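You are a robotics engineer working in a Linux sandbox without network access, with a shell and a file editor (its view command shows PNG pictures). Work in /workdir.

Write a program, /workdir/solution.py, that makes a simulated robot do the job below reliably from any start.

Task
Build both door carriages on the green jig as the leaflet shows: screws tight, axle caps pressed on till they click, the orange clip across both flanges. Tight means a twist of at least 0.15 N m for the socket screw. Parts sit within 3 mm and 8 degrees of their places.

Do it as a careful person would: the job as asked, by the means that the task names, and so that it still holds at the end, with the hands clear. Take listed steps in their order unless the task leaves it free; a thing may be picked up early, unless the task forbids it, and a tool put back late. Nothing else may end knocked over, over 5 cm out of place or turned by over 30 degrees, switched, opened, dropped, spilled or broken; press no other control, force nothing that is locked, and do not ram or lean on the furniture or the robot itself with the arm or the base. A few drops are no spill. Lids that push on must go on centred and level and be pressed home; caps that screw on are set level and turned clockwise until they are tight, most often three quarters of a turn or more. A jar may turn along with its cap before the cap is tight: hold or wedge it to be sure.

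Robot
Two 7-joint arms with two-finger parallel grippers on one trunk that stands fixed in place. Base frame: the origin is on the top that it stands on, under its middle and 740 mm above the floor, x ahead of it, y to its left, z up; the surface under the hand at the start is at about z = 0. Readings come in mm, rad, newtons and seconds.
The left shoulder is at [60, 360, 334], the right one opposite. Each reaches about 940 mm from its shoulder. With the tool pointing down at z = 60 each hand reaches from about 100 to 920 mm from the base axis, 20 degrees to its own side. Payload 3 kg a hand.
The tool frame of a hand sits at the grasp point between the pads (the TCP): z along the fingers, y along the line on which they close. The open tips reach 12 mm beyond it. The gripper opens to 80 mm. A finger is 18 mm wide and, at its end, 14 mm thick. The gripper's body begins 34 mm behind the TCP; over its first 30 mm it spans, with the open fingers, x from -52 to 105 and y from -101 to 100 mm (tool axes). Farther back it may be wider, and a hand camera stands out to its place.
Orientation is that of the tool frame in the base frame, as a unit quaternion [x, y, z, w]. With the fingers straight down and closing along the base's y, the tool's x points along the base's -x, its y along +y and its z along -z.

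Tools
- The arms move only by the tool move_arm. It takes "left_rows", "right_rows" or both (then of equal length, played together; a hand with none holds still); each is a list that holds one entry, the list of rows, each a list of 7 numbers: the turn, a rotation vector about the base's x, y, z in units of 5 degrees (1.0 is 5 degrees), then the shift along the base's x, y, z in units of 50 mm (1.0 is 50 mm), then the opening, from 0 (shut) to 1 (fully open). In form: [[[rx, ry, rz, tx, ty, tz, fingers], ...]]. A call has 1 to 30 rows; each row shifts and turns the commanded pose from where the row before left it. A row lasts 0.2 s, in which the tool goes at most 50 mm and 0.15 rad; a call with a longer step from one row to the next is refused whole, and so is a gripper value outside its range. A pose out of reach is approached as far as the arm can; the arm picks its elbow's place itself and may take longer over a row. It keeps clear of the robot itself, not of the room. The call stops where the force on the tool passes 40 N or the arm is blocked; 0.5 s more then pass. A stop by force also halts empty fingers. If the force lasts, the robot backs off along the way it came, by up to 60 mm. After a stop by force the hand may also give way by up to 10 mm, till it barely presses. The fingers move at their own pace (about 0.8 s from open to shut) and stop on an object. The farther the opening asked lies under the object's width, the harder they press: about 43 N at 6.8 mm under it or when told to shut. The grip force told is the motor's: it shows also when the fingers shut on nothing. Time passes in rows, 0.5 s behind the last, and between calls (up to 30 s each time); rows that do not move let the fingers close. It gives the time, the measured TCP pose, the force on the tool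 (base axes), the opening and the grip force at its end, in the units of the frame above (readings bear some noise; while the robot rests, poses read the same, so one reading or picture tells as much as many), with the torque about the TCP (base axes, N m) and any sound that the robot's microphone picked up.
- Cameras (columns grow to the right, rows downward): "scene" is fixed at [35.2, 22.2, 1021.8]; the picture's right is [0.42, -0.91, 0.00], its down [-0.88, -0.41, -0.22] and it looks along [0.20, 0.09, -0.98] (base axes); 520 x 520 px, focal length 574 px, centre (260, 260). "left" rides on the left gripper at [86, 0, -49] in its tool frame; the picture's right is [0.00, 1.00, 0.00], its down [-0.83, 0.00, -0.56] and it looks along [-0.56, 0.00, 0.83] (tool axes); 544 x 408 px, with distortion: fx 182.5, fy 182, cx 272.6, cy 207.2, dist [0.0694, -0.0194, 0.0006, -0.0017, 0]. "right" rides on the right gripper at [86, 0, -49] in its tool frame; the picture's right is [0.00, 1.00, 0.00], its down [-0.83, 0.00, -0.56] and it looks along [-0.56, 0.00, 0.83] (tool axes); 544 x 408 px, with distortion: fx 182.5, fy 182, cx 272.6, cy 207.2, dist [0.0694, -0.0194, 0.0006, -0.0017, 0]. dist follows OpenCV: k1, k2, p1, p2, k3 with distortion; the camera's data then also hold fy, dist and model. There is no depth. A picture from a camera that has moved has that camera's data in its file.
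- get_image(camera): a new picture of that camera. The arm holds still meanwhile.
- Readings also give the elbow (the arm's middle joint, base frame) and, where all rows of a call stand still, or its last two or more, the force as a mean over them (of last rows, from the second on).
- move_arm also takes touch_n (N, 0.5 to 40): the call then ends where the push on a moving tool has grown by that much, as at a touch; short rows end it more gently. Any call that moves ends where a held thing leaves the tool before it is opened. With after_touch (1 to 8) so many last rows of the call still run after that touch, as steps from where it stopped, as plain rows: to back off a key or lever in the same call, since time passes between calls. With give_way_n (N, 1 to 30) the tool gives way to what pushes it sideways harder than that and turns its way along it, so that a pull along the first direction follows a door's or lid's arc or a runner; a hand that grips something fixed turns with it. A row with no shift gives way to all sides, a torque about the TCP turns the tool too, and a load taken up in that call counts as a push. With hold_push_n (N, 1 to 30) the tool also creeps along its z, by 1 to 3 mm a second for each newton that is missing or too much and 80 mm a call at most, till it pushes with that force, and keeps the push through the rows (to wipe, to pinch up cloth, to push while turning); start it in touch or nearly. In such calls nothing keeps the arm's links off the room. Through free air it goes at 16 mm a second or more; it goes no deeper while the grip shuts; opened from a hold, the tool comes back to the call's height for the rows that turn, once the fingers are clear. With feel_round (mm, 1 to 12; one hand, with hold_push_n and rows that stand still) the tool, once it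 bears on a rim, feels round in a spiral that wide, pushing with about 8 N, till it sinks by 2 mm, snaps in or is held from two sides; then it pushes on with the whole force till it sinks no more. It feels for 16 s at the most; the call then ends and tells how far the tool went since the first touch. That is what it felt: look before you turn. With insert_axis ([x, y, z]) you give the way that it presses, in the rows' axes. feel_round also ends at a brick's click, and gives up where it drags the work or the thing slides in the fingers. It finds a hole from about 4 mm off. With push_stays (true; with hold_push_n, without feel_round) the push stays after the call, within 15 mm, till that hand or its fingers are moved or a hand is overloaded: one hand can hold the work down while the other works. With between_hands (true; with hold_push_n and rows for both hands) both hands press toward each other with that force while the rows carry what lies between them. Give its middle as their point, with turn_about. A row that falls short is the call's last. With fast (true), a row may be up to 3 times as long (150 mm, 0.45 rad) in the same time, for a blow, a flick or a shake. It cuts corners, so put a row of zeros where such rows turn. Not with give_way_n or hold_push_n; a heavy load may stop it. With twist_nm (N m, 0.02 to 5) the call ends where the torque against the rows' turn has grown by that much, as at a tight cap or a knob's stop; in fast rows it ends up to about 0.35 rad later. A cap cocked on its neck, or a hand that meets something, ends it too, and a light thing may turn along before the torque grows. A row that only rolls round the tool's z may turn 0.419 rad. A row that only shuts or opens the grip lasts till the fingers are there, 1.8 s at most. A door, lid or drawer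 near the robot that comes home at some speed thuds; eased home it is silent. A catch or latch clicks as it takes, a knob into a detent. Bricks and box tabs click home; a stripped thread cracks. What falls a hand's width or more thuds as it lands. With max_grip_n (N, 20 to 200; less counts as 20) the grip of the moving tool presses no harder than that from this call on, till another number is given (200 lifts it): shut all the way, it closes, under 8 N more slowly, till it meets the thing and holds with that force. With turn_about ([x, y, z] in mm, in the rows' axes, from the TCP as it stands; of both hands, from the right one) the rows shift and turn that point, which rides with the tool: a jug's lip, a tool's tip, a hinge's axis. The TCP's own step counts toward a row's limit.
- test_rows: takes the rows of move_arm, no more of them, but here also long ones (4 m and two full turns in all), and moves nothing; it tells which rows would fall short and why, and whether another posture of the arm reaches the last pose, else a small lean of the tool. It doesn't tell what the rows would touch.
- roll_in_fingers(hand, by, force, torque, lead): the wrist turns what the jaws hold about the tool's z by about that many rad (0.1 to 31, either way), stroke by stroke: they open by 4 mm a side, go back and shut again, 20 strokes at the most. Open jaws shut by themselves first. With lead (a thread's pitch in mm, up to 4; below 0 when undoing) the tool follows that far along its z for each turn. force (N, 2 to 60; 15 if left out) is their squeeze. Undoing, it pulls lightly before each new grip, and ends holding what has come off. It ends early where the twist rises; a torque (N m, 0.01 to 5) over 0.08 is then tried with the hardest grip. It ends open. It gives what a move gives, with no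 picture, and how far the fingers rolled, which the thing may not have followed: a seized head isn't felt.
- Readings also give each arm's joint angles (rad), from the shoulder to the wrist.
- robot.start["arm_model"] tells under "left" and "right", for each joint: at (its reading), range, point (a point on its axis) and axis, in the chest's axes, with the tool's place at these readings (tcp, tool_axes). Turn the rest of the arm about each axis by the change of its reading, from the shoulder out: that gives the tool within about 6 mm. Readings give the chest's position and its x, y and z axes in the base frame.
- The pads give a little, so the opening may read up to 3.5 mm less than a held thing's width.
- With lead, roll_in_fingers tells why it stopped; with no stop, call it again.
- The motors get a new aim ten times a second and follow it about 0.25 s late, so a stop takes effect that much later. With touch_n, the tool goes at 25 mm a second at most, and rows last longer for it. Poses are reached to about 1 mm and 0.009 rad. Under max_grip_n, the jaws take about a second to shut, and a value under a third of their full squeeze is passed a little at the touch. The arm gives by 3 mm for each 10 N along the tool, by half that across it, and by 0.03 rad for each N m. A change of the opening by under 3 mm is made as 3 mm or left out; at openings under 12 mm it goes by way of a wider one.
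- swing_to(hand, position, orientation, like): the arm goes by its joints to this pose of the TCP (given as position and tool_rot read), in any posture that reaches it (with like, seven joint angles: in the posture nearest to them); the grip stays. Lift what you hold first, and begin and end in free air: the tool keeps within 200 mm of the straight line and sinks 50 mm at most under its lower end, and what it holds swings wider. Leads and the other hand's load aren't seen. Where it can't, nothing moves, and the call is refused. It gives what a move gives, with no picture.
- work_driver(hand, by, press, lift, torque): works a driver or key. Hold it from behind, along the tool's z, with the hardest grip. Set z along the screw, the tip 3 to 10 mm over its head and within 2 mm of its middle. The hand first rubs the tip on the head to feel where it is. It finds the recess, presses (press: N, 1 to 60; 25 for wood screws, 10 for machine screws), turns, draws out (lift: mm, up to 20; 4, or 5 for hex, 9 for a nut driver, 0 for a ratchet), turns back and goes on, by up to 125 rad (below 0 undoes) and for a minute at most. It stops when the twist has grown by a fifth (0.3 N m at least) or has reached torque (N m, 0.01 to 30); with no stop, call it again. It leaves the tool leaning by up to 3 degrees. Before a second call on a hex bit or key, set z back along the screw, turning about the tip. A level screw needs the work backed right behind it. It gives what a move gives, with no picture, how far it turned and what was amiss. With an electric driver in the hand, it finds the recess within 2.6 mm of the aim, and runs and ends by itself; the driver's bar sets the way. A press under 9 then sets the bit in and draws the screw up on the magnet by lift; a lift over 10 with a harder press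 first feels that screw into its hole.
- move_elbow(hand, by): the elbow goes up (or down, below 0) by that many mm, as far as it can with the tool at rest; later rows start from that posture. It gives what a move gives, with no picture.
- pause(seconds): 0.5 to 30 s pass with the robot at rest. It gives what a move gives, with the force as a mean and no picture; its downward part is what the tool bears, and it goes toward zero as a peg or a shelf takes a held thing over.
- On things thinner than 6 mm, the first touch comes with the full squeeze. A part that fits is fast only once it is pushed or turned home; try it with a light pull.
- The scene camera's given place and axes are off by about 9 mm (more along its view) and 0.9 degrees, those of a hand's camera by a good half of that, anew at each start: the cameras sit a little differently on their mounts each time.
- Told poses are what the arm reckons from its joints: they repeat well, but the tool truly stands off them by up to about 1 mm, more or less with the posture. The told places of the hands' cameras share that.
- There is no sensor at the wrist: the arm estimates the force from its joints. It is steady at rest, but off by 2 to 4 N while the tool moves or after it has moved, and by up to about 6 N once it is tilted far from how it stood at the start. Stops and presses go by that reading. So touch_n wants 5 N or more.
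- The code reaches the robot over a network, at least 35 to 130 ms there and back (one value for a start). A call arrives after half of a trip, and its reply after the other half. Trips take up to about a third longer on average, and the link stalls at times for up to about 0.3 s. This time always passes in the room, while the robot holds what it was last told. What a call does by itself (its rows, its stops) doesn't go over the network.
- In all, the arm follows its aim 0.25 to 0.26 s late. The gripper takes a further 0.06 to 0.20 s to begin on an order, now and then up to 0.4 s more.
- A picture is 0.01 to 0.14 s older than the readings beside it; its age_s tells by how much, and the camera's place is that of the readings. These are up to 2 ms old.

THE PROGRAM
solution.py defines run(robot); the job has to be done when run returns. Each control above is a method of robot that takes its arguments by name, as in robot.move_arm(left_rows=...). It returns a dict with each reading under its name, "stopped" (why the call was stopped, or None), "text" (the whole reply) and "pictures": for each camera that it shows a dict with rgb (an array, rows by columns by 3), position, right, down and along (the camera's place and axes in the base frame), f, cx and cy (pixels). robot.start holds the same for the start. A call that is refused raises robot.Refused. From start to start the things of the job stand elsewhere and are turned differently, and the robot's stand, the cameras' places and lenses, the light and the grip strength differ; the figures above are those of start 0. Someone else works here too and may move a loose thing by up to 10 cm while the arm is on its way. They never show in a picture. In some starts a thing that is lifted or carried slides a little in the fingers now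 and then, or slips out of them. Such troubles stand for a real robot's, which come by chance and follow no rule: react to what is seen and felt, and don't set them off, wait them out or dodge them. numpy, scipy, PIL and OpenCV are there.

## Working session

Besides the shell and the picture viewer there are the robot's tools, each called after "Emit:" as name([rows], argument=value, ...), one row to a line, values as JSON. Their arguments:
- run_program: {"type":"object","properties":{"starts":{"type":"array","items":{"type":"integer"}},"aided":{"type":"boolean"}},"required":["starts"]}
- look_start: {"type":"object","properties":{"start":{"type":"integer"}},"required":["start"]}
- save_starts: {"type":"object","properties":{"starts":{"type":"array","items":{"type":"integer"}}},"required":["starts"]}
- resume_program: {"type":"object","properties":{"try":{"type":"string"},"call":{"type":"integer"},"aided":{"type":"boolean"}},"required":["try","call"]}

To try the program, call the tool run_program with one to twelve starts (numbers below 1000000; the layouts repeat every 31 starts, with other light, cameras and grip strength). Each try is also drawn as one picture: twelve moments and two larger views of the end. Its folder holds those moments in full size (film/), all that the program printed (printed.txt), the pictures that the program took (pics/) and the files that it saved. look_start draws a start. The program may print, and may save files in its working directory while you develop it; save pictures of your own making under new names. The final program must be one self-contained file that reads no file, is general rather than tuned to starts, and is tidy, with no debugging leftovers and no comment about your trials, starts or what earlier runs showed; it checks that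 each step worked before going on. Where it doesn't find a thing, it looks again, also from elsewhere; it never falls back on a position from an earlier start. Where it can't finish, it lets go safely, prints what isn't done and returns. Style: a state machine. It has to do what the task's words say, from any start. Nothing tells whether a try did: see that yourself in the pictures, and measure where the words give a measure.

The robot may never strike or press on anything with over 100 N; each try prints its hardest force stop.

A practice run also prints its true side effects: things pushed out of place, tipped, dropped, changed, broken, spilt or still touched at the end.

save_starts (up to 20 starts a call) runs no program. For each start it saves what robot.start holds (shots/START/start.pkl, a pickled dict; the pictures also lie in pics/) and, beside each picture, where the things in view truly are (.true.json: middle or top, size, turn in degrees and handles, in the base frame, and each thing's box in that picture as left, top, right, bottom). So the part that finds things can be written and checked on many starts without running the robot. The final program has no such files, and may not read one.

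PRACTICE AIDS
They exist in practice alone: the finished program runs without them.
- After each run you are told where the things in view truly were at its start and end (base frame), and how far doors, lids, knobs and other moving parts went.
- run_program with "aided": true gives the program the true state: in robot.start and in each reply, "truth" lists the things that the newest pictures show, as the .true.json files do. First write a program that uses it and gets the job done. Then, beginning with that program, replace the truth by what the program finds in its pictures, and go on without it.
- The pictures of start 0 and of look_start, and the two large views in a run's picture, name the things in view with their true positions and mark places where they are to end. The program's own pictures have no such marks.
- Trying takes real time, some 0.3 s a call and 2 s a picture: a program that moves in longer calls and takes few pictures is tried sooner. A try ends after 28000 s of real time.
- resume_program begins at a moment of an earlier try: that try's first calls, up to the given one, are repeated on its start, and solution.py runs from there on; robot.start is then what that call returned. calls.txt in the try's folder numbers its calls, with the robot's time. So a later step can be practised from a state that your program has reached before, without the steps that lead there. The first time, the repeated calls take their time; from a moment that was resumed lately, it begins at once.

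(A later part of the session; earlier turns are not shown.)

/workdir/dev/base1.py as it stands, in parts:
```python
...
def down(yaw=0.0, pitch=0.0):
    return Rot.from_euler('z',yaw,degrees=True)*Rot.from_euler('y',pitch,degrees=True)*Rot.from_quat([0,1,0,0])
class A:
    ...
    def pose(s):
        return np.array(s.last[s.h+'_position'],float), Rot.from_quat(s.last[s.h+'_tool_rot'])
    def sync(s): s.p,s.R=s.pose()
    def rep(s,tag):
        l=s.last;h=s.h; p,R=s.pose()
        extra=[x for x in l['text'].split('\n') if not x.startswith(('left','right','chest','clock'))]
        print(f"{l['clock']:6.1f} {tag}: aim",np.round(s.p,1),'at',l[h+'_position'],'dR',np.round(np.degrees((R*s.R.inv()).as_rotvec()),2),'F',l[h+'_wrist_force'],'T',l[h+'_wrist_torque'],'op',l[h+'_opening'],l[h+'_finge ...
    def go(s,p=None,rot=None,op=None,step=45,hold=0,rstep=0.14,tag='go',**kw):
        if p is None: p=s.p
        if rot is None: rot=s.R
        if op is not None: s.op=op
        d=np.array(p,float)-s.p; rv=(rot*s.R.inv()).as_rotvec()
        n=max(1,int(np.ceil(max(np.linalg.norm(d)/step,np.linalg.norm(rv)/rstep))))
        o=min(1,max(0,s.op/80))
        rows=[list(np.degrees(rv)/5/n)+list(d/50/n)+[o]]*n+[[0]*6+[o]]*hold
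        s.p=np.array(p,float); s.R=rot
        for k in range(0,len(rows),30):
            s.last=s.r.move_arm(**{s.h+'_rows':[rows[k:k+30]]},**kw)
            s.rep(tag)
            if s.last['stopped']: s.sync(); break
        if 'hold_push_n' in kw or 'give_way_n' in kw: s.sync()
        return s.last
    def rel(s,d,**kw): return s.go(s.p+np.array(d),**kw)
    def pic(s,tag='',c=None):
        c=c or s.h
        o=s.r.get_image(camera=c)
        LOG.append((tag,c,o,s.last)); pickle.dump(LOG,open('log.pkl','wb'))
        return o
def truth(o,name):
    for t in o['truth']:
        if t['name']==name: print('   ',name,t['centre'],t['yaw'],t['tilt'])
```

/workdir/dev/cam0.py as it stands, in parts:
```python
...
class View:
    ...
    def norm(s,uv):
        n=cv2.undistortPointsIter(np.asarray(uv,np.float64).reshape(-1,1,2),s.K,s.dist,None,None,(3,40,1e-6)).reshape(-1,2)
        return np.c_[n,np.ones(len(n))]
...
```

Emit:
run_program(starts=[0], aided=true)

```text
start 0: the program ran to its end; ended at 86 s after 70 calls; force stops 0; side effects: none; picture: runs/005_start0/film.png
truly, at the start (base frame, mm): roller bracket middle [404.0, 149.0, 13.0], turned 7.0 degrees; anti-jump block middle [440.0, 8.0, 11.0], turned -119.0 degrees; door wheel middle [114.0, 156.0, 6.0], turned 113.0 degrees; roller bracket middle [483.0, 411.0, 13.0], turned -24.0 degrees; anti-jump block middle [259.0, -195.0, 11.0], turned 147.0 degrees; door wheel middle [323.0, 513.0, 6.0], turned -16.0 degrees; door wheel middle [185.0, 267.0, 6.0], turned 18.0 degrees; pair clip middle [112.0, -17.0, 9.0], turned 62.0 degrees; socket screw middle [398.0, -57.0, 5.0], turned -107.0 degrees; axle cap middle [18.0, -170.0, 6.0], turned -62.0 degrees; axle cap middle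 [89.0, -105.0, 6.0], turned 14.0 degrees; socket screw middle [336.0, -25.0, 5.0], turned -139.0 degrees; axle cap middle [351.0, -168.0, 6.0], turned 144.0 degrees; axle cap middle [356.0, -90.0, 6.0], turned -47.0 degrees; leaflet middle [601.0, 89.0, 133.0], turned -90.0 degrees
truly, at the end (base frame, mm): roller bracket middle [404.0, 149.0, 13.0], turned 7.0 degrees; anti-jump block middle [440.0, 8.0, 11.0], turned -119.0 degrees; door wheel middle [114.0, 156.0, 6.0], turned 113.0 degrees; roller bracket middle [483.0, 411.0, 13.0], turned -24.0 degrees; anti-jump block middle [259.0, -195.0, 11.0], turned 147.0 degrees; door wheel middle [323.0, 513.0, 6.0], turned -16.0 degrees; door wheel middle [185.0, 267.0, 6.0], turned 18.0 degrees; pair clip middle [112.0, -17.0, 9.0], turned 62.0 degrees; socket screw middle [398.0, -57.0, 5.0], turned -107.0 degrees; axle cap middle [18.0, -170.0, 6.0], turned -62.0 degrees; axle cap middle [89.0, -105.0, 6.0], turned 14.0 degrees; socket screw middle [336.0, -25.0, 5.0], turned -139.0 degrees; axle cap middle [351.0, -168.0, 6.0], turned 144.0 degrees; axle cap middle [356.0, -90.0, 6.0], turned -47.0 degrees
2, -0.2] op 79.9 0.1 []
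  64.9 go: aim [ 400. -100.  150.] at [400.8, -100.7, 391.6] dR [ 0.   -0.34 -0.46] F [0.6, -0.8, -1.8] T [0.08, 0.01, -0.17] op 59.8 0.0 []
  66.1 go: aim [ 400. -100.  150.] at [400.8, -100.7, 391.6] dR [ 0.   -0.34 -0.46] F [0.7, -0.9, -1.7] T [0.07, 0.05, -0.18] op 39.8 0.1 []
  67.3 go: aim [ 400. -100.  150.] at [400.8, -100.7, 391.5] dR [ 0.   -0.34 -0.46] F [0.7, -0.9, -1.6] T [0.08, 0.03, -0.21] op 19.8 0.1 []
  68.5 go: aim [ 400. -100.  150.] at [400.8, -100.7, 391.5] dR [ 0.   -0.34 -0.46] F [0.6, -0.8, -1.7] T [0.07, 0.01, -0.19] op 9.5 0.2 []
  69.7 go: aim [ 400. -100.  150.] at [400.8, -100.7, 391.4] dR [ 0.   -0.34 -0.46] F [0.5, -0.9, -1.7] T [0.08, 0.01, -0.19] op 0.0 33.3 []
  71.5 go: aim [407.  116.6  90. ] at [407.4, 116.5, 331.1] dR [-0.22 -0.13  0.04] F [-0.6, 0.4, -0.4] T [0.15, -0.12, -0.11] op 25.1 0.1 []
    roller bracket [404.0, 149.0, 13.0] 7.0 0
    roller bracket [483.0, 411.0, 13.0] -24.0 0
  73.1 go: aim [407.  116.6  21. ] at [408.1, 115.6, 262.7] dR [ 0.01 -0.11 -0.08] F [-0.9, 0.0, 0.1] T [0.19, -0.13, -0.1] op 25.1 0.1 []
  74.2 grip: aim [407.  116.6  21. ] at [408.1, 115.6, 262.5] dR [ 0.01 -0.11 -0.08] F [-1.0, -0.1, 0.2] T [0.21, -0.14, -0.1] op 0.0 33.3 []
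  75.6 go: aim [407.  116.6  70. ] at [407.8, 115.9, 311.6] dR [ 0.01 -0.11 -0.08] F [0.2, 0.3, -0.6] T [-0.14, -0.19, -0.06] op 0.0 33.3 []
    roller bracket [404.0, 149.0, 13.0] 7.0 0
    roller bracket [483.0, 411.0, 13.0] -24.0 0
  79.0 go: aim [234.3   4.2  70. ] at [234.9, 4.2, 311.6] dR [ 0.08 -0.08 -0.08] F [0.1, -0.5, -0.7] T [0.15, 0.04, -0.03] op 0.0 33.2 []
  80.0 go: aim [234.3   4.2  53. ] at [235.0, 4.0, 296.7] dR [ 0.   -0.16 -0.  ] F [-0.8, -0.5, -0.1] T [0.13, -0.19, 0.12] op 0.0 33.0 []
  82.4 TOUCH: aim [234.3   4.2  36. ] at [235.1, 4.0, 296.8] dR [ 0.   -0.16 -0.  ] F [-0.8, -0.4, -0.1] T [0.1, -0.17, 0.12] op 0.0 33.5 []
  83.5 go: aim [234.3   4.2  36. ] at [235.1, 4.0, 296.8] dR [ 0.   -0.16 -0.  ] F [-0.9, -0.6, -0.2] T [0.12, -0.19, 0.15] op 0.0 33.4 []
    roller bracket [404.0, 149.0, 13.0] 7.0 0
    roller bracket [483.0, 411.0, 13.0] -24.0 0
  84.7 go: aim [234.3   4.2  36. ] at [235.1, 4.0, 296.7] dR [ 0.   -0.16 -0.  ] F [-0.8, -0.6, -0.1] T [0.11, -0.15, 0.12] op 20.0 0.0 []
  85.7 go: aim [234.3   4.2  96. ] at [234.7, 4.2, 357.1] dR [ 0.24 -0.24  0.08] F [-0.4, 0.1, 0.2] T [0.16, -0.21, -0.1] op 20.0 0.0 []
    roller bracket [404.0, 149.0, 13.0] 7.0 0
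    roller bracket [483.0, 411.0, 13.0] -24.0 0
```

```bash
cd /workdir; d=$(ls -d runs/* | tail -1); cut -c1-260 $d/printed.txt | grep -v ' go: .*\[\]$' | head -60; tail -18 $d/printed.txt | cut -c1-260
```

```text
   7.4 TOUCH 0: aim [ 440. -230.    0.] at [440.3, -230.0, 12.7] dR [0.   0.11 0.  ] F [-1.7, 0.0, 0.4] T [0.12, -0.23, 0.05] op 19.6 0.0 ["stopped in row 13 (right hand): the force on the tool changed by as much as was asked; the commanded pose now lies on th
  17.5 TOUCH -35: aim [ 440. -230.    0.] at [438.6, -230.3, 15.4] dR [-0.18 -0.02  0.18] F [-2.3, 0.9, -0.1] T [-0.1, -0.12, -0.22] op 19.8 0.2 ["stopped in row 12 (right hand): the force on the tool changed by as much as was asked; the commanded pose now lie
  22.3 TOUCH -45: aim [ 440. -230.    0.] at [440.8, -229.7, 82.5] dR [ 0.15  0.08 -0.06] F [-2.0, 1.2, -0.6] T [-0.17, -0.19, -0.06] op 19.6 0.0 []
  27.2 TOUCH -55: aim [ 440. -230.    0.] at [440.4, -230.0, 162.6] dR [ 0.11  0.08 -0.2 ] F [-2.6, 1.7, -1.2] T [-0.23, -0.26, -0.09] op 19.6 0.0 []
  32.7 TOUCH -65: aim [ 440. -230.    0.] at [440.3, -230.1, 240.6] dR [ 0.22  0.16 -0.13] F [-2.7, 1.7, -0.5] T [-0.25, 0.05, -0.17] op 19.6 0.0 []
  42.6 TOUCH 15: aim [ 440. -230.    0.] at [440.5, -230.5, 241.0] dR [ 0.22  0.09 -0.58] F [-0.5, -0.5, -0.5] T [0.1, -0.12, 0.12] op 19.6 0.1 []
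  49.9 TOUCH 25: aim [ 440. -230.    0.] at [440.9, -230.2, 240.6] dR [ 0.35 -0.19 -0.12] F [0.4, 0.5, -0.7] T [0.08, -0.03, 0.15] op 19.6 0.1 []
  57.3 TOUCH 35: aim [ 440. -230.    0.] at [440.7, -230.3, 241.6] dR [ 0.1  -0.54 -0.09] F [0.6, 0.6, -1.3] T [0.15, 0.23, 0.12] op 19.6 0.0 []
    roller bracket [404.0, 149.0, 13.0] 7.0 0
    roller bracket [483.0, 411.0, 13.0] -24.0 0
  74.2 grip: aim [407.  116.6  21. ] at [408.1, 115.6, 262.5] dR [ 0.01 -0.11 -0.08] F [-1.0, -0.1, 0.2] T [0.21, -0.14, -0.1] op 0.0 33.3 []
    roller bracket [404.0, 149.0, 13.0] 7.0 0
    roller bracket [483.0, 411.0, 13.0] -24.0 0
  82.4 TOUCH: aim [234.3   4.2  36. ] at [235.1, 4.0, 296.8] dR [ 0.   -0.16 -0.  ] F [-0.8, -0.4, -0.1] T [0.1, -0.17, 0.12] op 0.0 33.5 []
    roller bracket [404.0, 149.0, 13.0] 7.0 0
    roller bracket [483.0, 411.0, 13.0] -24.0 0
    roller bracket [404.0, 149.0, 13.0] 7.0 0
    roller bracket [483.0, 411.0, 13.0] -24.0 0
  71.5 go: aim [407.  116.6  90. ] at [407.4, 116.5, 331.1] dR [-0.22 -0.13  0.04] F [-0.6, 0.4, -0.4] T [0.15, -0.12, -0.11] op 25.1 0.1 []
    roller bracket [404.0, 149.0, 13.0] 7.0 0
    roller bracket [483.0, 411.0, 13.0] -24.0 0
  73.1 go: aim [407.  116.6  21. ] at [408.1, 115.6, 262.7] dR [ 0.01 -0.11 -0.08] F [-0.9, 0.0, 0.1] T [0.19, -0.13, -0.1] op 25.1 0.1 []
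  74.2 grip: aim [407.  116.6  21. ] at [408.1, 115.6, 262.5] dR [ 0.01 -0.11 -0.08] F [-1.0, -0.1, 0.2] T [0.21, -0.14, -0.1] op 0.0 33.3 []
  75.6 go: aim [407.  116.6  70. ] at [407.8, 115.9, 311.6] dR [ 0.01 -0.11 -0.08] F [0.2, 0.3, -0.6] T [-0.14, -0.19, -0.06] op 0.0 33.3 []
    roller bracket [404.0, 149.0, 13.0] 7.0 0
    roller bracket [483.0, 411.0, 13.0] -24.0 0
  79.0 go: aim [234.3   4.2  70. ] at [234.9, 4.2, 311.6] dR [ 0.08 -0.08 -0.08] F [0.1, -0.5, -0.7] T [0.15, 0.04, -0.03] op 0.0 33.2 []
  80.0 go: aim [234.3   4.2  53. ] at [235.0, 4.0, 296.7] dR [ 0.   -0.16 -0.  ] F [-0.8, -0.5, -0.1] T [0.13, -0.19, 0.12] op 0.0 33.0 []
  82.4 TOUCH: aim [234.3   4.2  36. ] at [235.1, 4.0, 296.8] dR [ 0.   -0.16 -0.  ] F [-0.8, -0.4, -0.1] T [0.1, -0.17, 0.12] op 0.0 33.5 []
  83.5 go: aim [234.3   4.2  36. ] at [235.1, 4.0, 296.8] dR [ 0.   -0.16 -0.  ] F [-0.9, -0.6, -0.2] T [0.12, -0.19, 0.15] op 0.0 33.4 []
    roller bracket [404.0, 149.0, 13.0] 7.0 0
    roller bracket [483.0, 411.0, 13.0] -24.0 0
  84.7 go: aim [234.3   4.2  36. ] at [235.1, 4.0, 296.7] dR [ 0.   -0.16 -0.  ] F [-0.8, -0.6, -0.1] T [0.11, -0.15, 0.12] op 20.0 0.0 []
  85.7 go: aim [234.3   4.2  96. ] at [234.7, 4.2, 357.1] dR [ 0.24 -0.24  0.08] F [-0.4, 0.1, 0.2] T [0.16, -0.21, -0.1] op 20.0 0.0 []
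    roller bracket [404.0, 149.0, 13.0] 7.0 0
    roller bracket [483.0, 411.0, 13.0] -24.0 0
```

```bash
cd /workdir; d=$(ls -d runs/* | tail -1); sed -n '4,22p' $d/printed.txt | cut -c1-520 
```

```text
   7.4 TOUCH 0: aim [ 440. -230.    0.] at [440.3, -230.0, 12.7] dR [0.   0.11 0.  ] F [-1.7, 0.0, 0.4] T [0.12, -0.23, 0.05] op 19.6 0.0 ["stopped in row 13 (right hand): the force on the tool changed by as much as was asked; the commanded pose now lies on the row's line, as far along as the tool got"]
   8.3 go: aim [ 440.3 -230.    12.7] at [440.2, -230.0, 12.7] dR [ 0.11  0.   -0.  ] F [-1.6, -0.1, 0.6] T [0.11, -0.25, 0.03] op 19.8 0.0 []
   9.3 go: aim [ 440. -230.   90.] at [439.6, -230.4, 89.4] dR [ 0.11 -0.11 -0.  ] F [0.0, -0.4, -0.3] T [0.09, -0.03, -0.05] op 19.6 0.1 []
  13.5 go: aim [ 440. -230.   90.] at [439.1, -230.2, 89.5] dR [-0.21 -0.06  0.29] F [-1.5, 1.2, -1.5] T [-0.1, -0.23, -0.06] op 19.6 0.1 []
  14.5 go: aim [ 440. -230.   55.] at [439.3, -230.1, 55.1] dR [-0.18 -0.02  0.18] F [-1.9, 0.9, -2.1] T [-0.15, -0.25, -0.02] op 19.6 0.0 []
  17.5 TOUCH -35: aim [ 440. -230.    0.] at [438.6, -230.3, 15.4] dR [-0.18 -0.02  0.18] F [-2.3, 0.9, -0.1] T [-0.1, -0.12, -0.22] op 19.8 0.2 ["stopped in row 12 (right hand): the force on the tool changed by as much as was asked; the commanded pose now lies on the row's line, as far along as the tool got"]
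  18.4 go: aim [ 438.6 -230.3   15.4] at [438.7, -230.3, 15.4] dR [0. 0. 0.] F [-2.5, 0.6, -0.6] T [-0.08, -0.15, -0.2] op 19.8 0.0 []
  19.4 go: aim [ 440. -230.   90.] at [440.3, -229.3, 89.6] dR [-0.03  0.22  0.11] F [-2.4, 2.7, -2.0] T [-0.29, -0.26, -0.31] op 19.6 0.1 []
  20.9 go: aim [ 440. -230.   90.] at [440.7, -229.7, 89.4] dR [ 0.15 -0.03 -0.06] F [-2.5, 0.3, -2.7] T [-0.24, -0.37, -0.09] op 19.6 0.1 []
  21.6 go: aim [ 440. -230.   55.] at [440.9, -229.5, 82.5] dR [ 0.15 -0.03 -0.06] F [-2.0, 1.3, -0.5] T [-0.16, -0.17, -0.08] op 19.6 0.0 []
  22.3 TOUCH -45: aim [ 440. -230.    0.] at [440.8, -229.7, 82.5] dR [ 0.15  0.08 -0.06] F [-2.0, 1.2, -0.6] T [-0.17, -0.19, -0.06] op 19.6 0.0 []
  23.3 go: aim [ 440. -230.    0.] at [440.8, -229.6, 82.5] dR [ 0.15  0.08 -0.06] F [-2.0, 1.4, -0.7] T [-0.16, -0.17, -0.07] op 19.6 0.0 []
  24.4 go: aim [ 440. -230.   90.] at [440.9, -230.0, 172.4] dR [ 0.15  0.23 -0.06] F [-2.4, 1.1, -2.8] T [-0.16, -0.35, -0.23] op 19.6 0.1 []
  25.5 go: aim [ 440. -230.   90.] at [441.0, -230.4, 172.6] dR [ 0.21 -0.03 -0.41] F [-2.7, 0.6, -3.0] T [-0.27, -0.33, -0.02] op 19.6 0.0 []
  26.3 go: aim [ 440. -230.   55.] at [440.7, -230.4, 163.7] dR [ 0.21 -0.03 -0.41] F [-2.7, 2.1, -0.9] T [-0.17, -0.27, -0.19] op 19.6 0.1 []
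  27.2 TOUCH -55: aim [ 440. -230.    0.] at [440.4, -230.0, 162.6] dR [ 0.11  0.08 -0.2 ] F [-2.6, 1.7, -1.2] T [-0.23, -0.26, -0.09] op 19.6 0.0 []
  28.2 go: aim [ 440. -230.    0.] at [440.4, -230.0, 162.6] dR [ 0.11  0.08 -0.2 ] F [-2.7, 1.7, -1.2] T [-0.24, -0.28, -0.13] op 19.6 0.1 []
  29.1 go: aim [ 440. -230.   90.] at [440.7, -230.3, 252.6] dR [0.36 0.08 0.06] F [-2.7, 1.2, -2.5] T [-0.27, -0.23, -0.18] op 19.6 0.0 []
  30.6 go: aim [ 440. -230.   90.] at [440.2, -229.9, 252.9] dR [ 0.22  0.07 -0.13] F [-1.8, 3.3, -2.1] T [-0.3, -0.11, -0.31] op 19.6 0.1 []
```

```bash
cd /workdir; python3 - <<'EOF'
s=open('dev/base1.py').read()
s=s.replace("""if not x.startswith(('left','right','chest','clock'))]""","""if not x.startswith(('left_','right_','chest','clock','right joints','left joints'))]; extra=[e[:230] for e in extra]""")
s=s.replace("""            if s.last['stopped']: s.sync(); break
""","""            if s.last['stopped']: s.sync(); break
        if np.linalg.norm(s.pose()[0]-s.p)>3 and not press: print('   SHORT',s.last[s.h+'_joint angles']); s.sync()
""").replace("tag='go',**kw):","tag='go',press=False,**kw):")
s=s.replace("    def rel(","""    def test(s,p,rot):
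        d=np.array(p,float)-s.p; rv=(rot*s.R.inv()).as_rotvec()
        t=time.time(); o=s.r.test_rows(**{s.h+'_rows':[[list(np.degrees(rv)/5)+list(d/50)+[1]]]}); print('TEST',p,round(time.time()-t,2),o); return o
    def rel(""")
open('dev/base1.py','w').write(s)
EOF
cat dev/base1.py > solution.py; cat >> solution.py <<'EOF'
def run(robot):
    a=A(robot,'right')
    a.go([400,-150,250])
    a.test([440,-230,30],down(0,-45)); a.test([440,-230,30],down(0,0)); a.test([200,267,80],down(120,25)); a.test([440,-230,30],down(-90,0)); a.test([100,0,30],down(0,0));a.test([150,-300,30],down(0,0))
    for pit in (-45,-55,-65,15,25,35):
        a.go([540,-330,120],down(90 if pit<=0 else 0,pit),op=20,hold=1)
        a.go([540,-330,65],hold=1)
        a.go([540,-330,0],touch_n=5,step=4,tag='TOUCH %d'%pit); print(a.last['right_joint angles'])
        a.go([540,-330,120])
    a.go([400,-100,150],down(0))
    # bracket
    yaw=6.5; c=np.array([403.4,148.1]); ey=np.array([-np.sin(np.radians(yaw)),np.cos(np.radians(yaw))])
    g=c-31.7*ey
    a.go([*g,90],down(yaw+180),op=25,hold=1); truth(a.pic('pre'),'roller bracket')
    a.go([*g,21],step=20,hold=1)
    a.go(op=0,tag='grip'); a.pic('grip')
    a.go([*g,70],step=20,hold=1);truth(a.pic('lift'),'roller bracket')
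    J=np.array([265.0,79.25])
    t=J+[1-31.7,-75]
    a.go([*t,70],down(90),hold=1)
    a.go([*t,21+18+14],hold=1);a.pic('above')
    a.go([*t,21+18-3],step=2,touch_n=8,tag='TOUCH')
    a.go(hold=2);truth(a.pic('in'),'roller bracket')
    a.go(op=20)
    a.rel([0,0,60]);truth(a.pic('done'),'roller bracket')
EOF
```

```text
(no output)
```

Emit:
run_program(starts=[0], aided=true)

```text
start 0: the program ran to its end; ended at 77 s after 51 calls; force stops 1, the hardest at 40 N; side effects: none; picture: runs/006_start0/film.png
truly, at the start (base frame, mm): roller bracket middle [404.0, 149.0, 13.0], turned 7.0 degrees; anti-jump block middle [440.0, 8.0, 11.0], turned -119.0 degrees; door wheel middle [114.0, 156.0, 6.0], turned 113.0 degrees; roller bracket middle [483.0, 411.0, 13.0], turned -24.0 degrees; anti-jump block middle [259.0, -195.0, 11.0], turned 147.0 degrees; door wheel middle [323.0, 513.0, 6.0], turned -16.0 degrees; door wheel middle [185.0, 267.0, 6.0], turned 18.0 degrees; pair clip middle [112.0, -17.0, 9.0], turned 62.0 degrees; socket screw middle [398.0, -57.0, 5.0], turned -107.0 degrees; axle cap middle [18.0, -170.0, 6.0], turned -62.0 degrees; axle cap middle [89.0, -105.0, 6.0], turned 14.0 degrees; socket screw middle [336.0, -25.0, 5.0], turned -139.0 degrees; axle cap middle [351.0, -168.0, 6.0], turned 144.0 degrees; axle cap middle [356.0, -90.0, 6.0], turned -47.0 degrees; leaflet middle [601.0, 89.0, 133.0], turned -90.0 degrees
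truly, at the end (base frame, mm): roller bracket middle [404.0, 149.0, 13.0], turned 7.0 degrees; anti-jump block middle [440.0, 8.0, 11.0], turned -119.0 degrees; door wheel middle [114.0, 156.0, 6.0], turned 113.0 degrees; roller bracket middle [483.0, 411.0, 13.0], turned -24.0 degrees; anti-jump block middle [259.0, -195.0, 11.0], turned 147.0 degrees; door wheel middle [323.0, 513.0, 6.0], turned -16.0 degrees; door wheel middle [185.0, 267.0, 6.0], turned 18.0 degrees; pair clip middle [112.0, -17.0, 9.0], turned 62.0 degrees; socket screw middle [398.0, -57.0, 5.0], turned -107.0 degrees; axle cap middle [18.0, -170.0, 6.0], turned -62.0 degrees; axle cap middle [89.0, -105.0, 6.0], turned 14.0 degrees; socket screw middle [336.0, -25.0, 5.0], turned -139.0 degrees; axle cap middle [351.0, -168.0, 6.0], turned 144.0 degrees; axle cap middle [356.0, -90.0, 6.0], turned -47.0 degrees; leaflet middle [601.0, 89.0, 133.0], turned -90.0 degrees; screw holder middle [290.0, -337.0, 16.0], turned -109.0 degrees
 13.0] 7.0 0
    roller bracket [483.0, 411.0, 13.0] -24.0 0
  51.6 go: aim [234.3   4.2  70. ] at [404.5, 40.1, 110.1] dR [-3.4000e-01 -1.1000e-01  1.5824e+02] F [-0.3, -1.2, -0.8] T [0.06, -0.08, -0.05] op 0.0 33.8 ["right hand out of reach, approached as far as the arm can: row 1 (row 1: the arm would meet the robot's body; short by 9.0 mm and 0.14 rad)", 'stops so far: 1, the hardest at 40 N']
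   SHORT [2.112, 0.948, -1.267, 2.208, 1.173, 0.993, 2.072]
  52.3 go: aim [234.3   4.2  53. ] at [403.0, 40.2, 110.3] dR [0. 0. 0.] F [-0.7, -1.0, -1.2] T [0.13, -0.07, 0.02] op 0.0 33.4 ["right hand out of reach, approached as far as the arm can: row 1 (row 1: the arm would meet the robot's body; short by 35.0 mm and 0.0 rad)", 'stops so far: 1, the hardest at 40 N']
   SHORT [2.115, 0.946, -1.267, 2.21, 1.173, 0.993, 2.075]
  58.9 TOUCH: aim [234.3   4.2  36. ] at [358.4, 31.2, 91.2] dR [ 0.1  -0.35  0.  ] F [-0.7, 0.5, 0.1] T [0.05, 0.01, -0.03] op 0.0 33.6 ['stops so far: 1, the hardest at 40 N']
  65.5 TOUCH: aim [234.3   4.2  36. ] at [341.3, 27.5, 84.1] dR [ 0.1  -0.35  0.  ] F [-0.1, 0.1, -1.3] T [0.24, -0.08, -0.16] op 0.0 32.9 ['stops so far: 1, the hardest at 40 N']
  72.0 TOUCH: aim [234.3   4.2  36. ] at [341.3, 27.5, 84.1] dR [ 0.1  -0.35  0.  ] F [-0.3, 0.1, -1.4] T [0.24, -0.1, -0.18] op 0.0 33.2 ['stops so far: 1, the hardest at 40 N']
  73.3 TOUCH: aim [234.3   4.2  36. ] at [341.3, 27.5, 84.1] dR [ 0.1  -0.35  0.  ] F [-0.2, 0.0, -1.3] T [0.25, -0.08, -0.19] op 0.0 33.1 ['stops so far: 1, the hardest at 40 N']
   SHORT [2.29, 0.949, -1.257, 2.36, 1.283, 0.929, 2.077]
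  74.5 go: aim [341.3  27.5  84.1] at [341.3, 27.5, 84.1] dR [0. 0. 0.] F [-0.2, 0.1, -1.3] T [0.23, -0.08, -0.17] op 0.0 33.6 ['stops so far: 1, the hardest at 40 N']
    roller bracket [404.0, 149.0, 13.0] 7.0 0
    roller bracket [483.0, 411.0, 13.0] -24.0 0
  75.7 go: aim [341.3  27.5  84.1] at [341.3, 27.5, 84.0] dR [0. 0. 0.] F [-0.3, -0.1, -1.4] T [0.27, -0.08, -0.18] op 20.0 0.0 ['stops so far: 1, the hardest at 40 N']
  76.5 go: aim [341.3  27.5 144.1] at [341.3, 27.5, 84.0] dR [0. 0. 0.] F [-0.2, 0.0, -1.4] T [0.27, -0.1, -0.16] op 20.0 0.0 ["right hand out of reach, approached as far as the arm can: row 1 (row 1: the arm would meet the robot's body; short by 30.0 mm and 0.0 rad)", 'stops so far: 1, the hardest at 40 N']
   SHORT [2.29, 0.949, -1.257, 2.36, 1.283, 0.929, 2.077]
    roller bracket [404.0, 149.0, 13.0] 7.0 0
    roller bracket [483.0, 411.0, 13.0] -24.0 0
```

```bash
cd /workdir; d=$(ls -d runs/* | tail -1); cut -c1-900 $d/printed.txt | grep -v ' go: .*\[\]$' | head -25 | sed 's/the force on the tool changed.*//'
```

```text
TEST [440, -230, 30] 0.52 {'stopped': None, 'text': 'every row is in reach', 'every row is in reach': '', 'truth': [{'name': 'roller bracket', 'centre': [404.0, 149.0, 13.0], 'size': [112.0, 67.0, 26.0], 'yaw': 7.0, 'tilt': 0, 'foot_top_z': [0.0, 26.0]}, {'name': 'anti-jump block', 'centre': [440.0, 8.0, 11.0], 'size': [22.0, 51.0, 22.0], 'yaw': -119.0, 'tilt': 0, 'foot_top_z': [0.0, 22.0]}, {'name': 'door wheel', 'centre': [114.0, 156.0, 6.0], 'size': [34.0, 34.0, 12.0], 'yaw': 113.0, 'tilt': 0, 'foot_top_z': [0.0, 12.0]}, {'name': 'roller bracket', 'centre': [483.0, 411.0, 13.0], 'size': [112.0, 67.0, 26.0], 'yaw': -24.0, 'tilt': 0, 'foot_top_z': [0.0, 26.0]}, {'name': 'anti-jump block', 'centre': [259.0, -195.0, 11.0], 'size':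 [22.0, 51.0, 22.0], 'yaw': 147.0, 'tilt': 0, 'foot_top_z': [0.0, 22.0]}, {'name': 'door wheel', 'centre': [323.0, 513.0, 6.0], 'size': [34.0, 34.0, 12.0], 'yaw'
TEST [440, -230, 30] 0.17 {'stopped': None, 'text': 'every row is in reach', 'every row is in reach': '', 'truth': [{'name': 'roller bracket', 'centre': [404.0, 149.0, 13.0], 'size': [112.0, 67.0, 26.0], 'yaw': 7.0, 'tilt': 0, 'foot_top_z': [0.0, 26.0]}, {'name': 'anti-jump block', 'centre': [440.0, 8.0, 11.0], 'size': [22.0, 51.0, 22.0], 'yaw': -119.0, 'tilt': 0, 'foot_top_z': [0.0, 22.0]}, {'name': 'door wheel', 'centre': [114.0, 156.0, 6.0], 'size': [34.0, 34.0, 12.0], 'yaw': 113.0, 'tilt': 0, 'foot_top_z': [0.0, 12.0]}, {'name': 'roller bracket', 'centre': [483.0, 411.0, 13.0], 'size': [112.0, 67.0, 26.0], 'yaw': -24.0, 'tilt': 0, 'foot_top_z': [0.0, 26.0]}, {'name': 'anti-jump block', 'centre': [259.0, -195.0, 11.0], 'size': [22.0, 51.0, 22.0], 'yaw': 147.0, 'tilt': 0, 'foot_top_z': [0.0, 22.0]}, {'name': 'door wheel', 'centre': [323.0, 513.0, 6.0], 'size': [34.0, 34.0, 12.0], 'yaw'
TEST [200, 267, 80] 0.91 {'stopped': None, 'text': 'right hand would fall short: row 1 (row 1: the arm would meet the other arm; short by 86.0 mm and 0.367 rad; no clear posture reaches the last pose from here; it does with the tool turned by [0.454, 0.262, 0.0] rad about the base axes)', 'right hand would fall short': 'row 1 (row 1: the arm would meet the other arm; short by 86.0 mm and 0.367 rad; no clear posture reaches the last pose from here; it does with the tool turned by [0.454, 0.262, 0.0] rad about the base axes)', 'truth': [{'name': 'roller bracket', 'centre': [404.0, 149.0, 13.0], 'size': [112.0, 67.0, 26.0], 'yaw': 7.0, 'tilt': 0, 'foot_top_z': [0.0, 26.0]}, {'name': 'anti-jump block', 'centre': [440.0, 8.0, 11.0],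 'size': [22.0, 51.0, 22.0], 'yaw': -119.0, 'tilt': 0, 'foot_top_z': [0.0, 22.0]}, {'name': 'door wheel', 'centre': [114.0, 156.0, 6.0], 'size': [34.0, 34.0, 12.0]
TEST [440, -230, 30] 0.18 {'stopped': None, 'text': 'every row is in reach', 'every row is in reach': '', 'truth': [{'name': 'roller bracket', 'centre': [404.0, 149.0, 13.0], 'size': [112.0, 67.0, 26.0], 'yaw': 7.0, 'tilt': 0, 'foot_top_z': [0.0, 26.0]}, {'name': 'anti-jump block', 'centre': [440.0, 8.0, 11.0], 'size': [22.0, 51.0, 22.0], 'yaw': -119.0, 'tilt': 0, 'foot_top_z': [0.0, 22.0]}, {'name': 'door wheel', 'centre': [114.0, 156.0, 6.0], 'size': [34.0, 34.0, 12.0], 'yaw': 113.0, 'tilt': 0, 'foot_top_z': [0.0, 12.0]}, {'name': 'roller bracket', 'centre': [483.0, 411.0, 13.0], 'size': [112.0, 67.0, 26.0], 'yaw': -24.0, 'tilt': 0, 'foot_top_z': [0.0, 26.0]}, {'name': 'anti-jump block', 'centre': [259.0, -195.0, 11.0], 'size': [22.0, 51.0, 22.0], 'yaw': 147.0, 'tilt': 0, 'foot_top_z': [0.0, 22.0]}, {'name': 'door wheel', 'centre': [323.0, 513.0, 6.0], 'size': [34.0, 34.0, 12.0], 'yaw'
TEST [100, 0, 30] 0.81 {'stopped': None, 'text': "right hand would fall short: row 1 (row 1: the arm would meet the robot's body; short by 35.0 mm and 0.0 rad; no clear posture reaches the last pose from here; it does with the tool turned by [-0.367, 0.367, 0.0] rad about the base axes)", 'right hand would fall short': "row 1 (row 1: the arm would meet the robot's body; short by 35.0 mm and 0.0 rad; no clear posture reaches the last pose from here; it does with the tool turned by [-0.367, 0.367, 0.0] rad about the base axes)", 'truth': [{'name': 'roller bracket', 'centre': [404.0, 149.0, 13.0], 'size': [112.0, 67.0, 26.0], 'yaw': 7.0, 'tilt': 0, 'foot_top_z': [0.0, 26.0]}, {'name': 'anti-jump block', 'centre': [440.0, 8.0, 11.0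], 'size': [22.0, 51.0, 22.0], 'yaw': -119.0, 'tilt': 0, 'foot_top_z': [0.0, 22.0]}, {'name': 'door wheel', 'centre': [114.0, 156.0, 6.0], 'size': [34.0, 34.0, 12.
TEST [150, -300, 30] 0.55 {'stopped': None, 'text': 'right hand would fall short: row 1 (row 1: joint 4 at its end (1 is at the shoulder); short by 190.0 mm and 0.0 rad; no clear posture reaches the last pose from here)', 'right hand would fall short': 'row 1 (row 1: joint 4 at its end (1 is at the shoulder); short by 190.0 mm and 0.0 rad; no clear posture reaches the last pose from here)', 'truth': [{'name': 'roller bracket', 'centre': [404.0, 149.0, 13.0], 'size': [112.0, 67.0, 26.0], 'yaw': 7.0, 'tilt': 0, 'foot_top_z': [0.0, 26.0]}, {'name': 'anti-jump block', 'centre': [440.0, 8.0, 11.0], 'size': [22.0, 51.0, 22.0], 'yaw': -119.0, 'tilt': 0, 'foot_top_z': [0.0, 22.0]}, {'name': 'door wheel', 'centre': [114.0, 156.0, 6.0], 'size': [34.0, 34.0, 12.0], 'yaw': 113.0, 'tilt': 0, 'foot_top_z': [0.0, 12.0]}, {'name': 'roller bracket', 'centre': [483.0, 411.0, 13.0], 'size': [112.0, 67.0, 2
   8.9 TOUCH -45: aim [ 540. -330.    0.] at [540.1, -330.1, 33.3] dR [0.   0.07 0.03] F [-1.4, -0.7, 1.1] T [0.0, -0.39, -0.2] op 19.6 0.0 ["stopped in row 10 (right hand): 
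[0.611, 0.724, -0.77, 2.22, 1.447, 1.29, -2.779]
  13.8 TOUCH -55: aim [ 540. -330.    0.] at [539.9, -329.4, 50.1] dR [-0.35 -0.15  0.11] F [-2.0, 0.7, 2.3] T [-0.35, -0.47, -0.2] op 19.6 0.0 ["stopped in row 6 (right hand): 
[0.511, 0.723, -0.742, 2.194, 1.445, 1.454, -2.813]
  17.1 go: aim [ 540. -330.   65.] at [540.3, -329.2, 70.6] dR [ 0.18  0.09 -0.14] F [-2.1, -1.4, 1.9] T [-0.34, -0.44, -0.44] op 19.6 0.0 ['stops so far: 1, the hardest at 40 N', 'stopped in row 3 (right hand): the force on the tool passed its limit at 40 N (the readings are from after the stop); the commanded pose is now the measured one']
  18.1 TOUCH -65: aim [ 540. -330.    0.] at [540.4, -329.4, 70.7] dR [0.11 0.02 0.11] F [-1.9, 0.9, 2.3] T [-0.4, -0.37, -0.33] op 19.6 0.0 ['stops so far: 1, the hardest at 40 N', "stopped in row 2 (right hand): 
[0.408, 0.737, -0.71, 2.157, 1.445, 1.639, -2.829]
  19.0 go: aim [ 540. -330.  120.] at [539.5, -329.0, 119.8] dR [ 0.22  0.   -0.  ] F [-1.9, -0.2, -0.1] T [-0.06, -0.41, -0.4] op 19.6 0.1 ['stops so far: 1, the hardest at 40 N']
  22.8 go: aim [ 540. -330.  120.] at [539.1, -329.8, 120.1] dR [ 0.24 -0.41  0.08] F [-0.1, -0.8, 0.4] T [0.14, -0.09, -0.08] op 19.6 0.0 ['stops so far: 1, the hardest at 40 N']
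  23.9 go: aim [ 540. -330.   65.] at [539.2, -329.5, 65.0] dR [ 0.23 -0.41 -0.03] F [0.7, -0.4, 0.3] T [0.02, 0.08, 0.01] op 19.6 0.0 ['stops so far: 1, the hardest at 40 N']
  27.5 TOUCH 15: aim [ 540. -330.    0.] at [539.4, -329.9, 14.3] dR [ 0.11 -0.52 -0.01] F [-0.4, 0.4, 2.0] T [0.04, -0.16, -0.02] op 19.6 0.1 ['stops so far: 1, the hardest at 40 N', "stopped in row 15 (right hand): 
[1.056, 0.902, -0.944, 2.164, 0.988, 0.96, -0.586]
  28.7 go: aim [ 540. -330.  120.] at [539.5, -329.7, 120.2] dR [ 0.11 -0.11 -0.01] F [0.7, 0.0, -0.5] T [0.15, 0.09, -0.14] op 19.6 0.0 ['stops so far: 1, the hardest at 40 N']
  29.8 go: aim [ 540. -330.  120.] at [539.7, -329.8, 120.3] dR [-0.2   0.07  0.16] F [-0.1, -0.2, 0.9] T [0.15, -0.14, 0.05] op 19.6 0.0 ['stops so far: 1, the hardest at 40 N']
  31.0 go: aim [ 540. -330.   65.] at [540.6, -330.0, 64.3] dR [0.02 0.07 0.11] F [0.8, 0.0, 2.1] T [0.15, -0.05, 0.1] op 19.6 0.0 ['stops so far: 1, the hardest at 40 N']
  34.5 TOUCH 25: aim [ 540. -330.    0.] at [540.5, -329.5, 15.4] dR [0.02 0.07 0.11] F [0.3, -0.3, 1.8] T [0.22, -0.19, -0.01] op 19.8 0.2 ['stops so far: 1, the hardest at 40 N', "stopped in row 15 (right hand): 
[0.972, 0.951, -0.927, 2.028, 0.845, 1.171, -0.503]
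  35.7 go: aim [ 540. -330.  120.] at [539.0, -330.8, 119.9] dR [ 0.11 -0.14 -0.02] F [1.0, -0.4, -1.0] T [0.16, 0.02, -0.15] op 19.6 0.1 ['stops so far: 1, the hardest at 40 N']
  36.8 go: aim [ 540. -330.  120.] at [539.1, -330.3, 120.0] dR [-0.18 -0.09  0.18] F [1.9, -1.5, 0.6] T [0.38, 0.07, -0.13] op 19.6 0.0 ['stops so far: 1, the hardest at 40 N']
```

```bash
cd /workdir; d=$(ls -d runs/* | tail -1); grep -v TEST $d/printed.txt | sed -n '29,44p' | sed "s/'stops so far[^']*'//; s/the force on the tool changed.*//; s/dR.*F \[/F [/" | cut -c1-260
```

```text
  41.5 TOUCH 35: aim [ 540. -330.    0.] at [539.2, -330.6, 15.8] F [0.6, -1.0, 3.0] T [0.16, -0.28, -0.01] op 19.6 0.1 [, "stopped in row 15 (right hand): 
[0.892, 1.012, -0.902, 1.888, 0.754, 1.37, -0.456]
  42.6 go: aim [ 540. -330.  120.] at [540.0, -329.7, 120.0] F [0.5, -0.4, 1.0] T [0.22, -0.18, -0.04] op 19.6 0.0 []
  44.6 go: aim [ 400. -100.  150.] at [400.7, -99.7, 150.3] F [0.3, -0.4, -0.4] T [0.13, -0.04, -0.06] op 19.6 0.1 []
  48.1 go: aim [407.  116.6  90. ] at [404.3, 40.1, 111.4] F [-0.6, -1.0, -1.1] T [0.13, -0.13, -0.03] op 24.6 0.1 ["right hand out of reach, approached as far as the arm can: row 15 (row 15: the arm would meet the robot's body; short by 8.0 mm and 0.105 rad)"
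   SHORT [2.114, 0.946, -1.271, 2.208, 1.171, 0.997, 2.075]
    roller bracket [404.0, 149.0, 13.0] 7.0 0
    roller bracket [483.0, 411.0, 13.0] -24.0 0
  49.0 go: aim [407.  116.6  21. ] at [404.5, 40.1, 110.1] F [-0.3, -1.1, -0.8] T [0.06, -0.1, -0.03] op 24.6 0.0 ["right hand out of reach, approached as far as the arm can: row 1 (row 1: the arm would meet the robot's body; short by 19.0 mm and 0.0 rad)", ]
   SHORT [2.112, 0.948, -1.267, 2.208, 1.173, 0.993, 2.072]
  50.0 grip: aim [404.5  40.1 110.1] at [404.5, 40.1, 110.1] F [-0.3, -1.1, -0.8] T [0.07, -0.08, -0.04] op 0.0 32.9 []
  50.8 go: aim [407.  116.6  70. ] at [404.5, 40.1, 110.1] F [-0.4, -1.0, -0.8] T [0.06, -0.08, -0.03] op 0.0 34.1 ["right hand out of reach, approached as far as the arm can: row 1 (row 1: the arm would meet the robot's body; short by 17.0 mm and 0.0 rad)", ]
   SHORT [2.112, 0.948, -1.267, 2.208, 1.173, 0.993, 2.072]
    roller bracket [404.0, 149.0, 13.0] 7.0 0
    roller bracket [483.0, 411.0, 13.0] -24.0 0
  51.6 go: aim [234.3   4.2  70. ] at [404.5, 40.1, 110.1] F [-0.3, -1.2, -0.8] T [0.06, -0.08, -0.05] op 0.0 33.8 ["right hand out of reach, approached as far as the arm can: row 1 (row 1: the arm would meet the robot's body; short by 9.0 mm and 0.14 rad)", ]
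```

```bash
cd /workdir; cat > dev/kin0.py <<'EOF'
import numpy as np, pickle
from scipy.spatial.transform import Rotation as Rot
class Kin:
    def __init__(s,m,chest):
        s.at=np.array(m['at']); s.rng=np.array(m['range']); s.pt=np.array(m['point'])+chest; s.ax=np.array(m['axis']); s.ax/=np.linalg.norm(s.ax,axis=1,keepdims=True)
        s.tool=np.eye(4); s.tool[:3,:3]=Rot.from_matrix(np.array(m['tool_axes']).T).as_matrix(); s.tool[:3,3]=np.array(m['tcp'])+chest
    def fk(s,q):
        Rs=Rot.from_rotvec(s.ax*(q-s.at)[:,None]).as_matrix(); R=np.eye(3);t=np.zeros(3);P=[];A=[]
        for k in range(7):
            P.append(R@s.pt[k]+t);A.append(R@s.ax[k]); t=t+R@(s.pt[k]-Rs[k]@s.pt[k]); R=R@Rs[k]
        M=np.eye(4);M[:3,:3]=R;M[:3,3]=t
        return M@s.tool,np.array(P),np.array(A)
if __name__=='__main__':
    s=pickle.load(open('shots/0/start.pkl','rb')); k=Kin(s['arm_model']['right'],np.array(s['chest position']))
    for l in pickle.load(open('runs/004_start0/log.pkl','rb'))[:33]:
        o=l[3]; q=np.array(o['right_joint angles']); M,P,A=k.fk(q)
        R=Rot.from_quat(o['right_tool_rot']); e=(R*Rot.from_quat([0,1,0,0]).inv()).as_euler('ZYX',degrees=True)
        print(np.round(o['right_position']),np.round(e[:2]),q.round(2),np.round(M[:3,3]-o['right_position'],1),np.round(P[3]-o['right_elbow']))
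EOF
python3 dev/kin0.py
```

```text
[300.  80. 201.] [-0. -0.] [ 0.73  0.06  0.34  2.38 -0.03  0.71  1.09] [ 0.2 -0.1 -0.2] [ 0.  1. -0.]
[300.  80. 120.] [45.  0.] [ 0.68  0.26  0.37  2.39 -0.19  0.52  0.42] [ 0.8  0.1 -0.1] [ 0. -0.  0.]
[298.  80. 120.] [90. -0.] [ 0.55  0.27  0.5   2.39 -0.26  0.52 -0.31] [-0.3 -0.2 -0.5] [0. 1. 0.]
[300.  79. 120.] [135.   0.] [ 0.44  0.29  0.6   2.39 -0.32  0.53 -1.06] [ 0.1  0.3 -0.4] [-0. -0.  0.]
[300.  81. 120.] [180.   0.] [ 0.31  0.32  0.73  2.38 -0.42  0.56 -1.77] [0.6 0.2 0.3] [ 0. -0. -0.]
[300.  80. 150.] [90. 20.] [ 0.65  0.33  0.48  2.14 -0.34  1.06 -0.22] [ 0.2  0.4 -0. ] [ 0. -0. -0.]
[301.  79. 150.] [-0. 25.] [0.59 0.29 0.39 2.21 0.3  0.94 0.76] [ 0.2 -0.2 -0.3] [ 0.  0. -0.]
[299.  80. 120.] [-50.  -0.] [ 0.9   0.24  0.16  2.4  -0.08  0.51  2.  ] [0.5 0.  0.2] [-0. -0.  0.]
[300.  -0.  70.] [0. 0.] [ 0.69  0.25  0.25  2.61 -0.2   0.29  1.12] [ 0.3 -0.2 -0.5] [0. 0. 0.]
[300. 160.  70.] [-1. -0.] [ 0.9   0.52  0.23  2.12 -0.23  0.54  1.31] [ 0.5 -0.2 -0.1] [-1. -0. -0.]
[330.  80.  70.] [ 1. 25.] [0.46 0.54 0.47 2.14 0.15 0.8  0.78] [ 0.   0.  -0.4] [ 0. -0.  0.]
[261.  -1.  61.] [90.  0.] [ 0.45  0.29  0.51  2.64 -0.53  0.28 -0.13] [-0.   0.8  0. ] [-0. -0. -0.]
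[259. 160.  59.] [90.  0.] [ 0.68  0.57  0.49  2.15 -0.52  0.54  0.  ] [-0.3 -0.3 -0.3] [-0.  0. -1.]
[405. 149.  81.] [90.  0.] [ 0.5   0.64  0.48  1.95 -0.46  0.67 -0.3 ] [ 0.1  0.4 -0. ] [ 0. -0.  0.]
[404. 149.  79.] [-180.   -0.] [ 0.26  0.76  0.74  1.92 -0.73  0.77 -1.72] [1.  0.4 0.4] [0. 1. 0.]
[404. 150.  59.] [150.   0.] [ 0.35  0.75  0.64  1.92 -0.69  0.7  -1.19] [-0.3  0.7  0.5] [ 0.  1. -0.]
[404. 148.  81.] [90. 25.] [ 0.72  0.79  0.39  1.58 -0.51  1.27 -0.24] [ 0.2 -0.1 -0.5] [0. 0. 0.]
[403. 149.  80.] [ 0. 25.] [0.6  0.72 0.33 1.72 0.14 1.01 0.8 ] [0.2 0.6 0.1] [-0.  0. -0.]
[440.   8.  71.] [ 0. 25.] [0.41 0.55 0.29 2.02 0.15 0.93 0.57] [-0.1 -0.2 -0.2] [0. 0. 0.]
[420.   9.  59.] [90. -0.] [ 0.36  0.46  0.39  2.31 -0.43  0.43 -0.46] [0.9 0.6 0.5] [-1.  0.  0.]
[400.   7.  70.] [150.   0.] [ 0.14  0.46  0.61  2.35 -0.61  0.48 -1.36] [ 0.3 -0.2 -0.5] [ 0.  0. -0.]
[420.   9.  69.] [60. 25.] [ 0.51  0.57  0.33  1.99 -0.3   1.06 -0.01] [-0.3  0.2 -0.3] [0. 0. 0.]
[336. -26.  50.] [90. -0.] [ 0.39  0.34  0.4   2.57 -0.51  0.28 -0.32] [-0.3  0.4 -0.2] [-0.  0. -0.]
[336. -25.  69.] [-0. 25.] [0.36 0.37 0.42 2.39 0.24 0.75 0.57] [ 0.3 -0.1 -0.5] [ 1.  1. -0.]
[ 351. -169.   61.] [ 0. 25.] [0.18 0.23 0.31 2.62 0.21 0.7  0.31] [ 0.7 -0.1  0.1] [ 0. -0.  0.]
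[ 351. -167.   35.] [-0.  0.] [ 0.52  0.25  0.03  2.83 -0.15  0.06  0.71] [ 0.6  0.2 -0.2] [-0.  0. -0.]
[208. 242.  77.] [85.  0.] [ 0.91  0.65  0.43  1.92 -0.41  0.66  0.11] [ 0.5  0.1 -0.5] [1. 0. 0.]
[201. 266.  50.] [150.   0.] [ 0.78  0.83  0.61  1.8  -0.67  0.74 -0.86] [-0.3  0.1  0.3] [-0.  0.  0.]
[200. 266.  52.] [148.   1.] [ 0.81  0.82  0.59  1.78 -0.67  0.77 -0.82] [ 1.3 -0.4 -0.6] [ 0.  0. -1.]
[150. -17.  60.] [150.   0.] [ 0.44  0.22  0.69  2.8  -0.74  0.21 -0.77] [ 0.3 -0.1 -0.2] [0. 0. 0.]
[150. -17.  60.] [90.  0.] [ 0.65  0.18  0.54  2.82 -0.5   0.18  0.1 ] [-0.5  0.5  0.2] [-0. -0. -0.]
[150. -17.  60.] [-170.    0.] [ 0.28  0.27  0.82  2.78 -0.86  0.26 -1.39] [ 0.2 -0.5 -0.4] [ 1. -0. -0.]
[ 419. -299.  200.] [90. -0.] [-1.92  0.69  1.99  2.75 -0.83  0.9  -0.81] [-0.1 -0.1 -0.3] [-0. -0.  0.]
```

```bash
cd /workdir; cat > tmp/p.py <<'EOF'
import json,numpy as np,cv2
im=np.full((800,1500,3),255,np.uint8)
def px(x,y): return (int(760-y),int(720-x))
col={'roller bracket':(120,120,120),'door wheel':(0,180,180),'anti-jump block':(255,0,0),'axle cap':(0,0,255),'socket screw':(0,0,0),'pair clip':(0,140,255),'hex key':(255,0,255),'leaflet':(0,160,0),'screw holder':(0,100,160)}
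for s in (1,-1):
    for r in (110,254,750): cv2.circle(im,px(60,360*s),r,(200,200,200),1)
cv2.circle(im,px(0,0),50,(100,100,100),1)
for i in range(12):
    seen={}
    for c in ['scene','left','right']:
        for t in json.load(open(f'shots/{i}/pics/000_{c}.true.json'))['things']: seen[(t['name'],tuple(t['centre']))]=t
    for t in seen.values():
        cv2.circle(im,px(*t['centre'][:2]),9 if 'bracket' in t['name'] else 5,col[t['name']],-1); cv2.putText(im,str(i),px(t['centre'][0]+5,t['centre'][1]-7),0,0.35,(0,0,0))
cv2.imwrite('tmp/a.png',im)
EOF
python3 tmp/p.py
```

```text
(no output)
```

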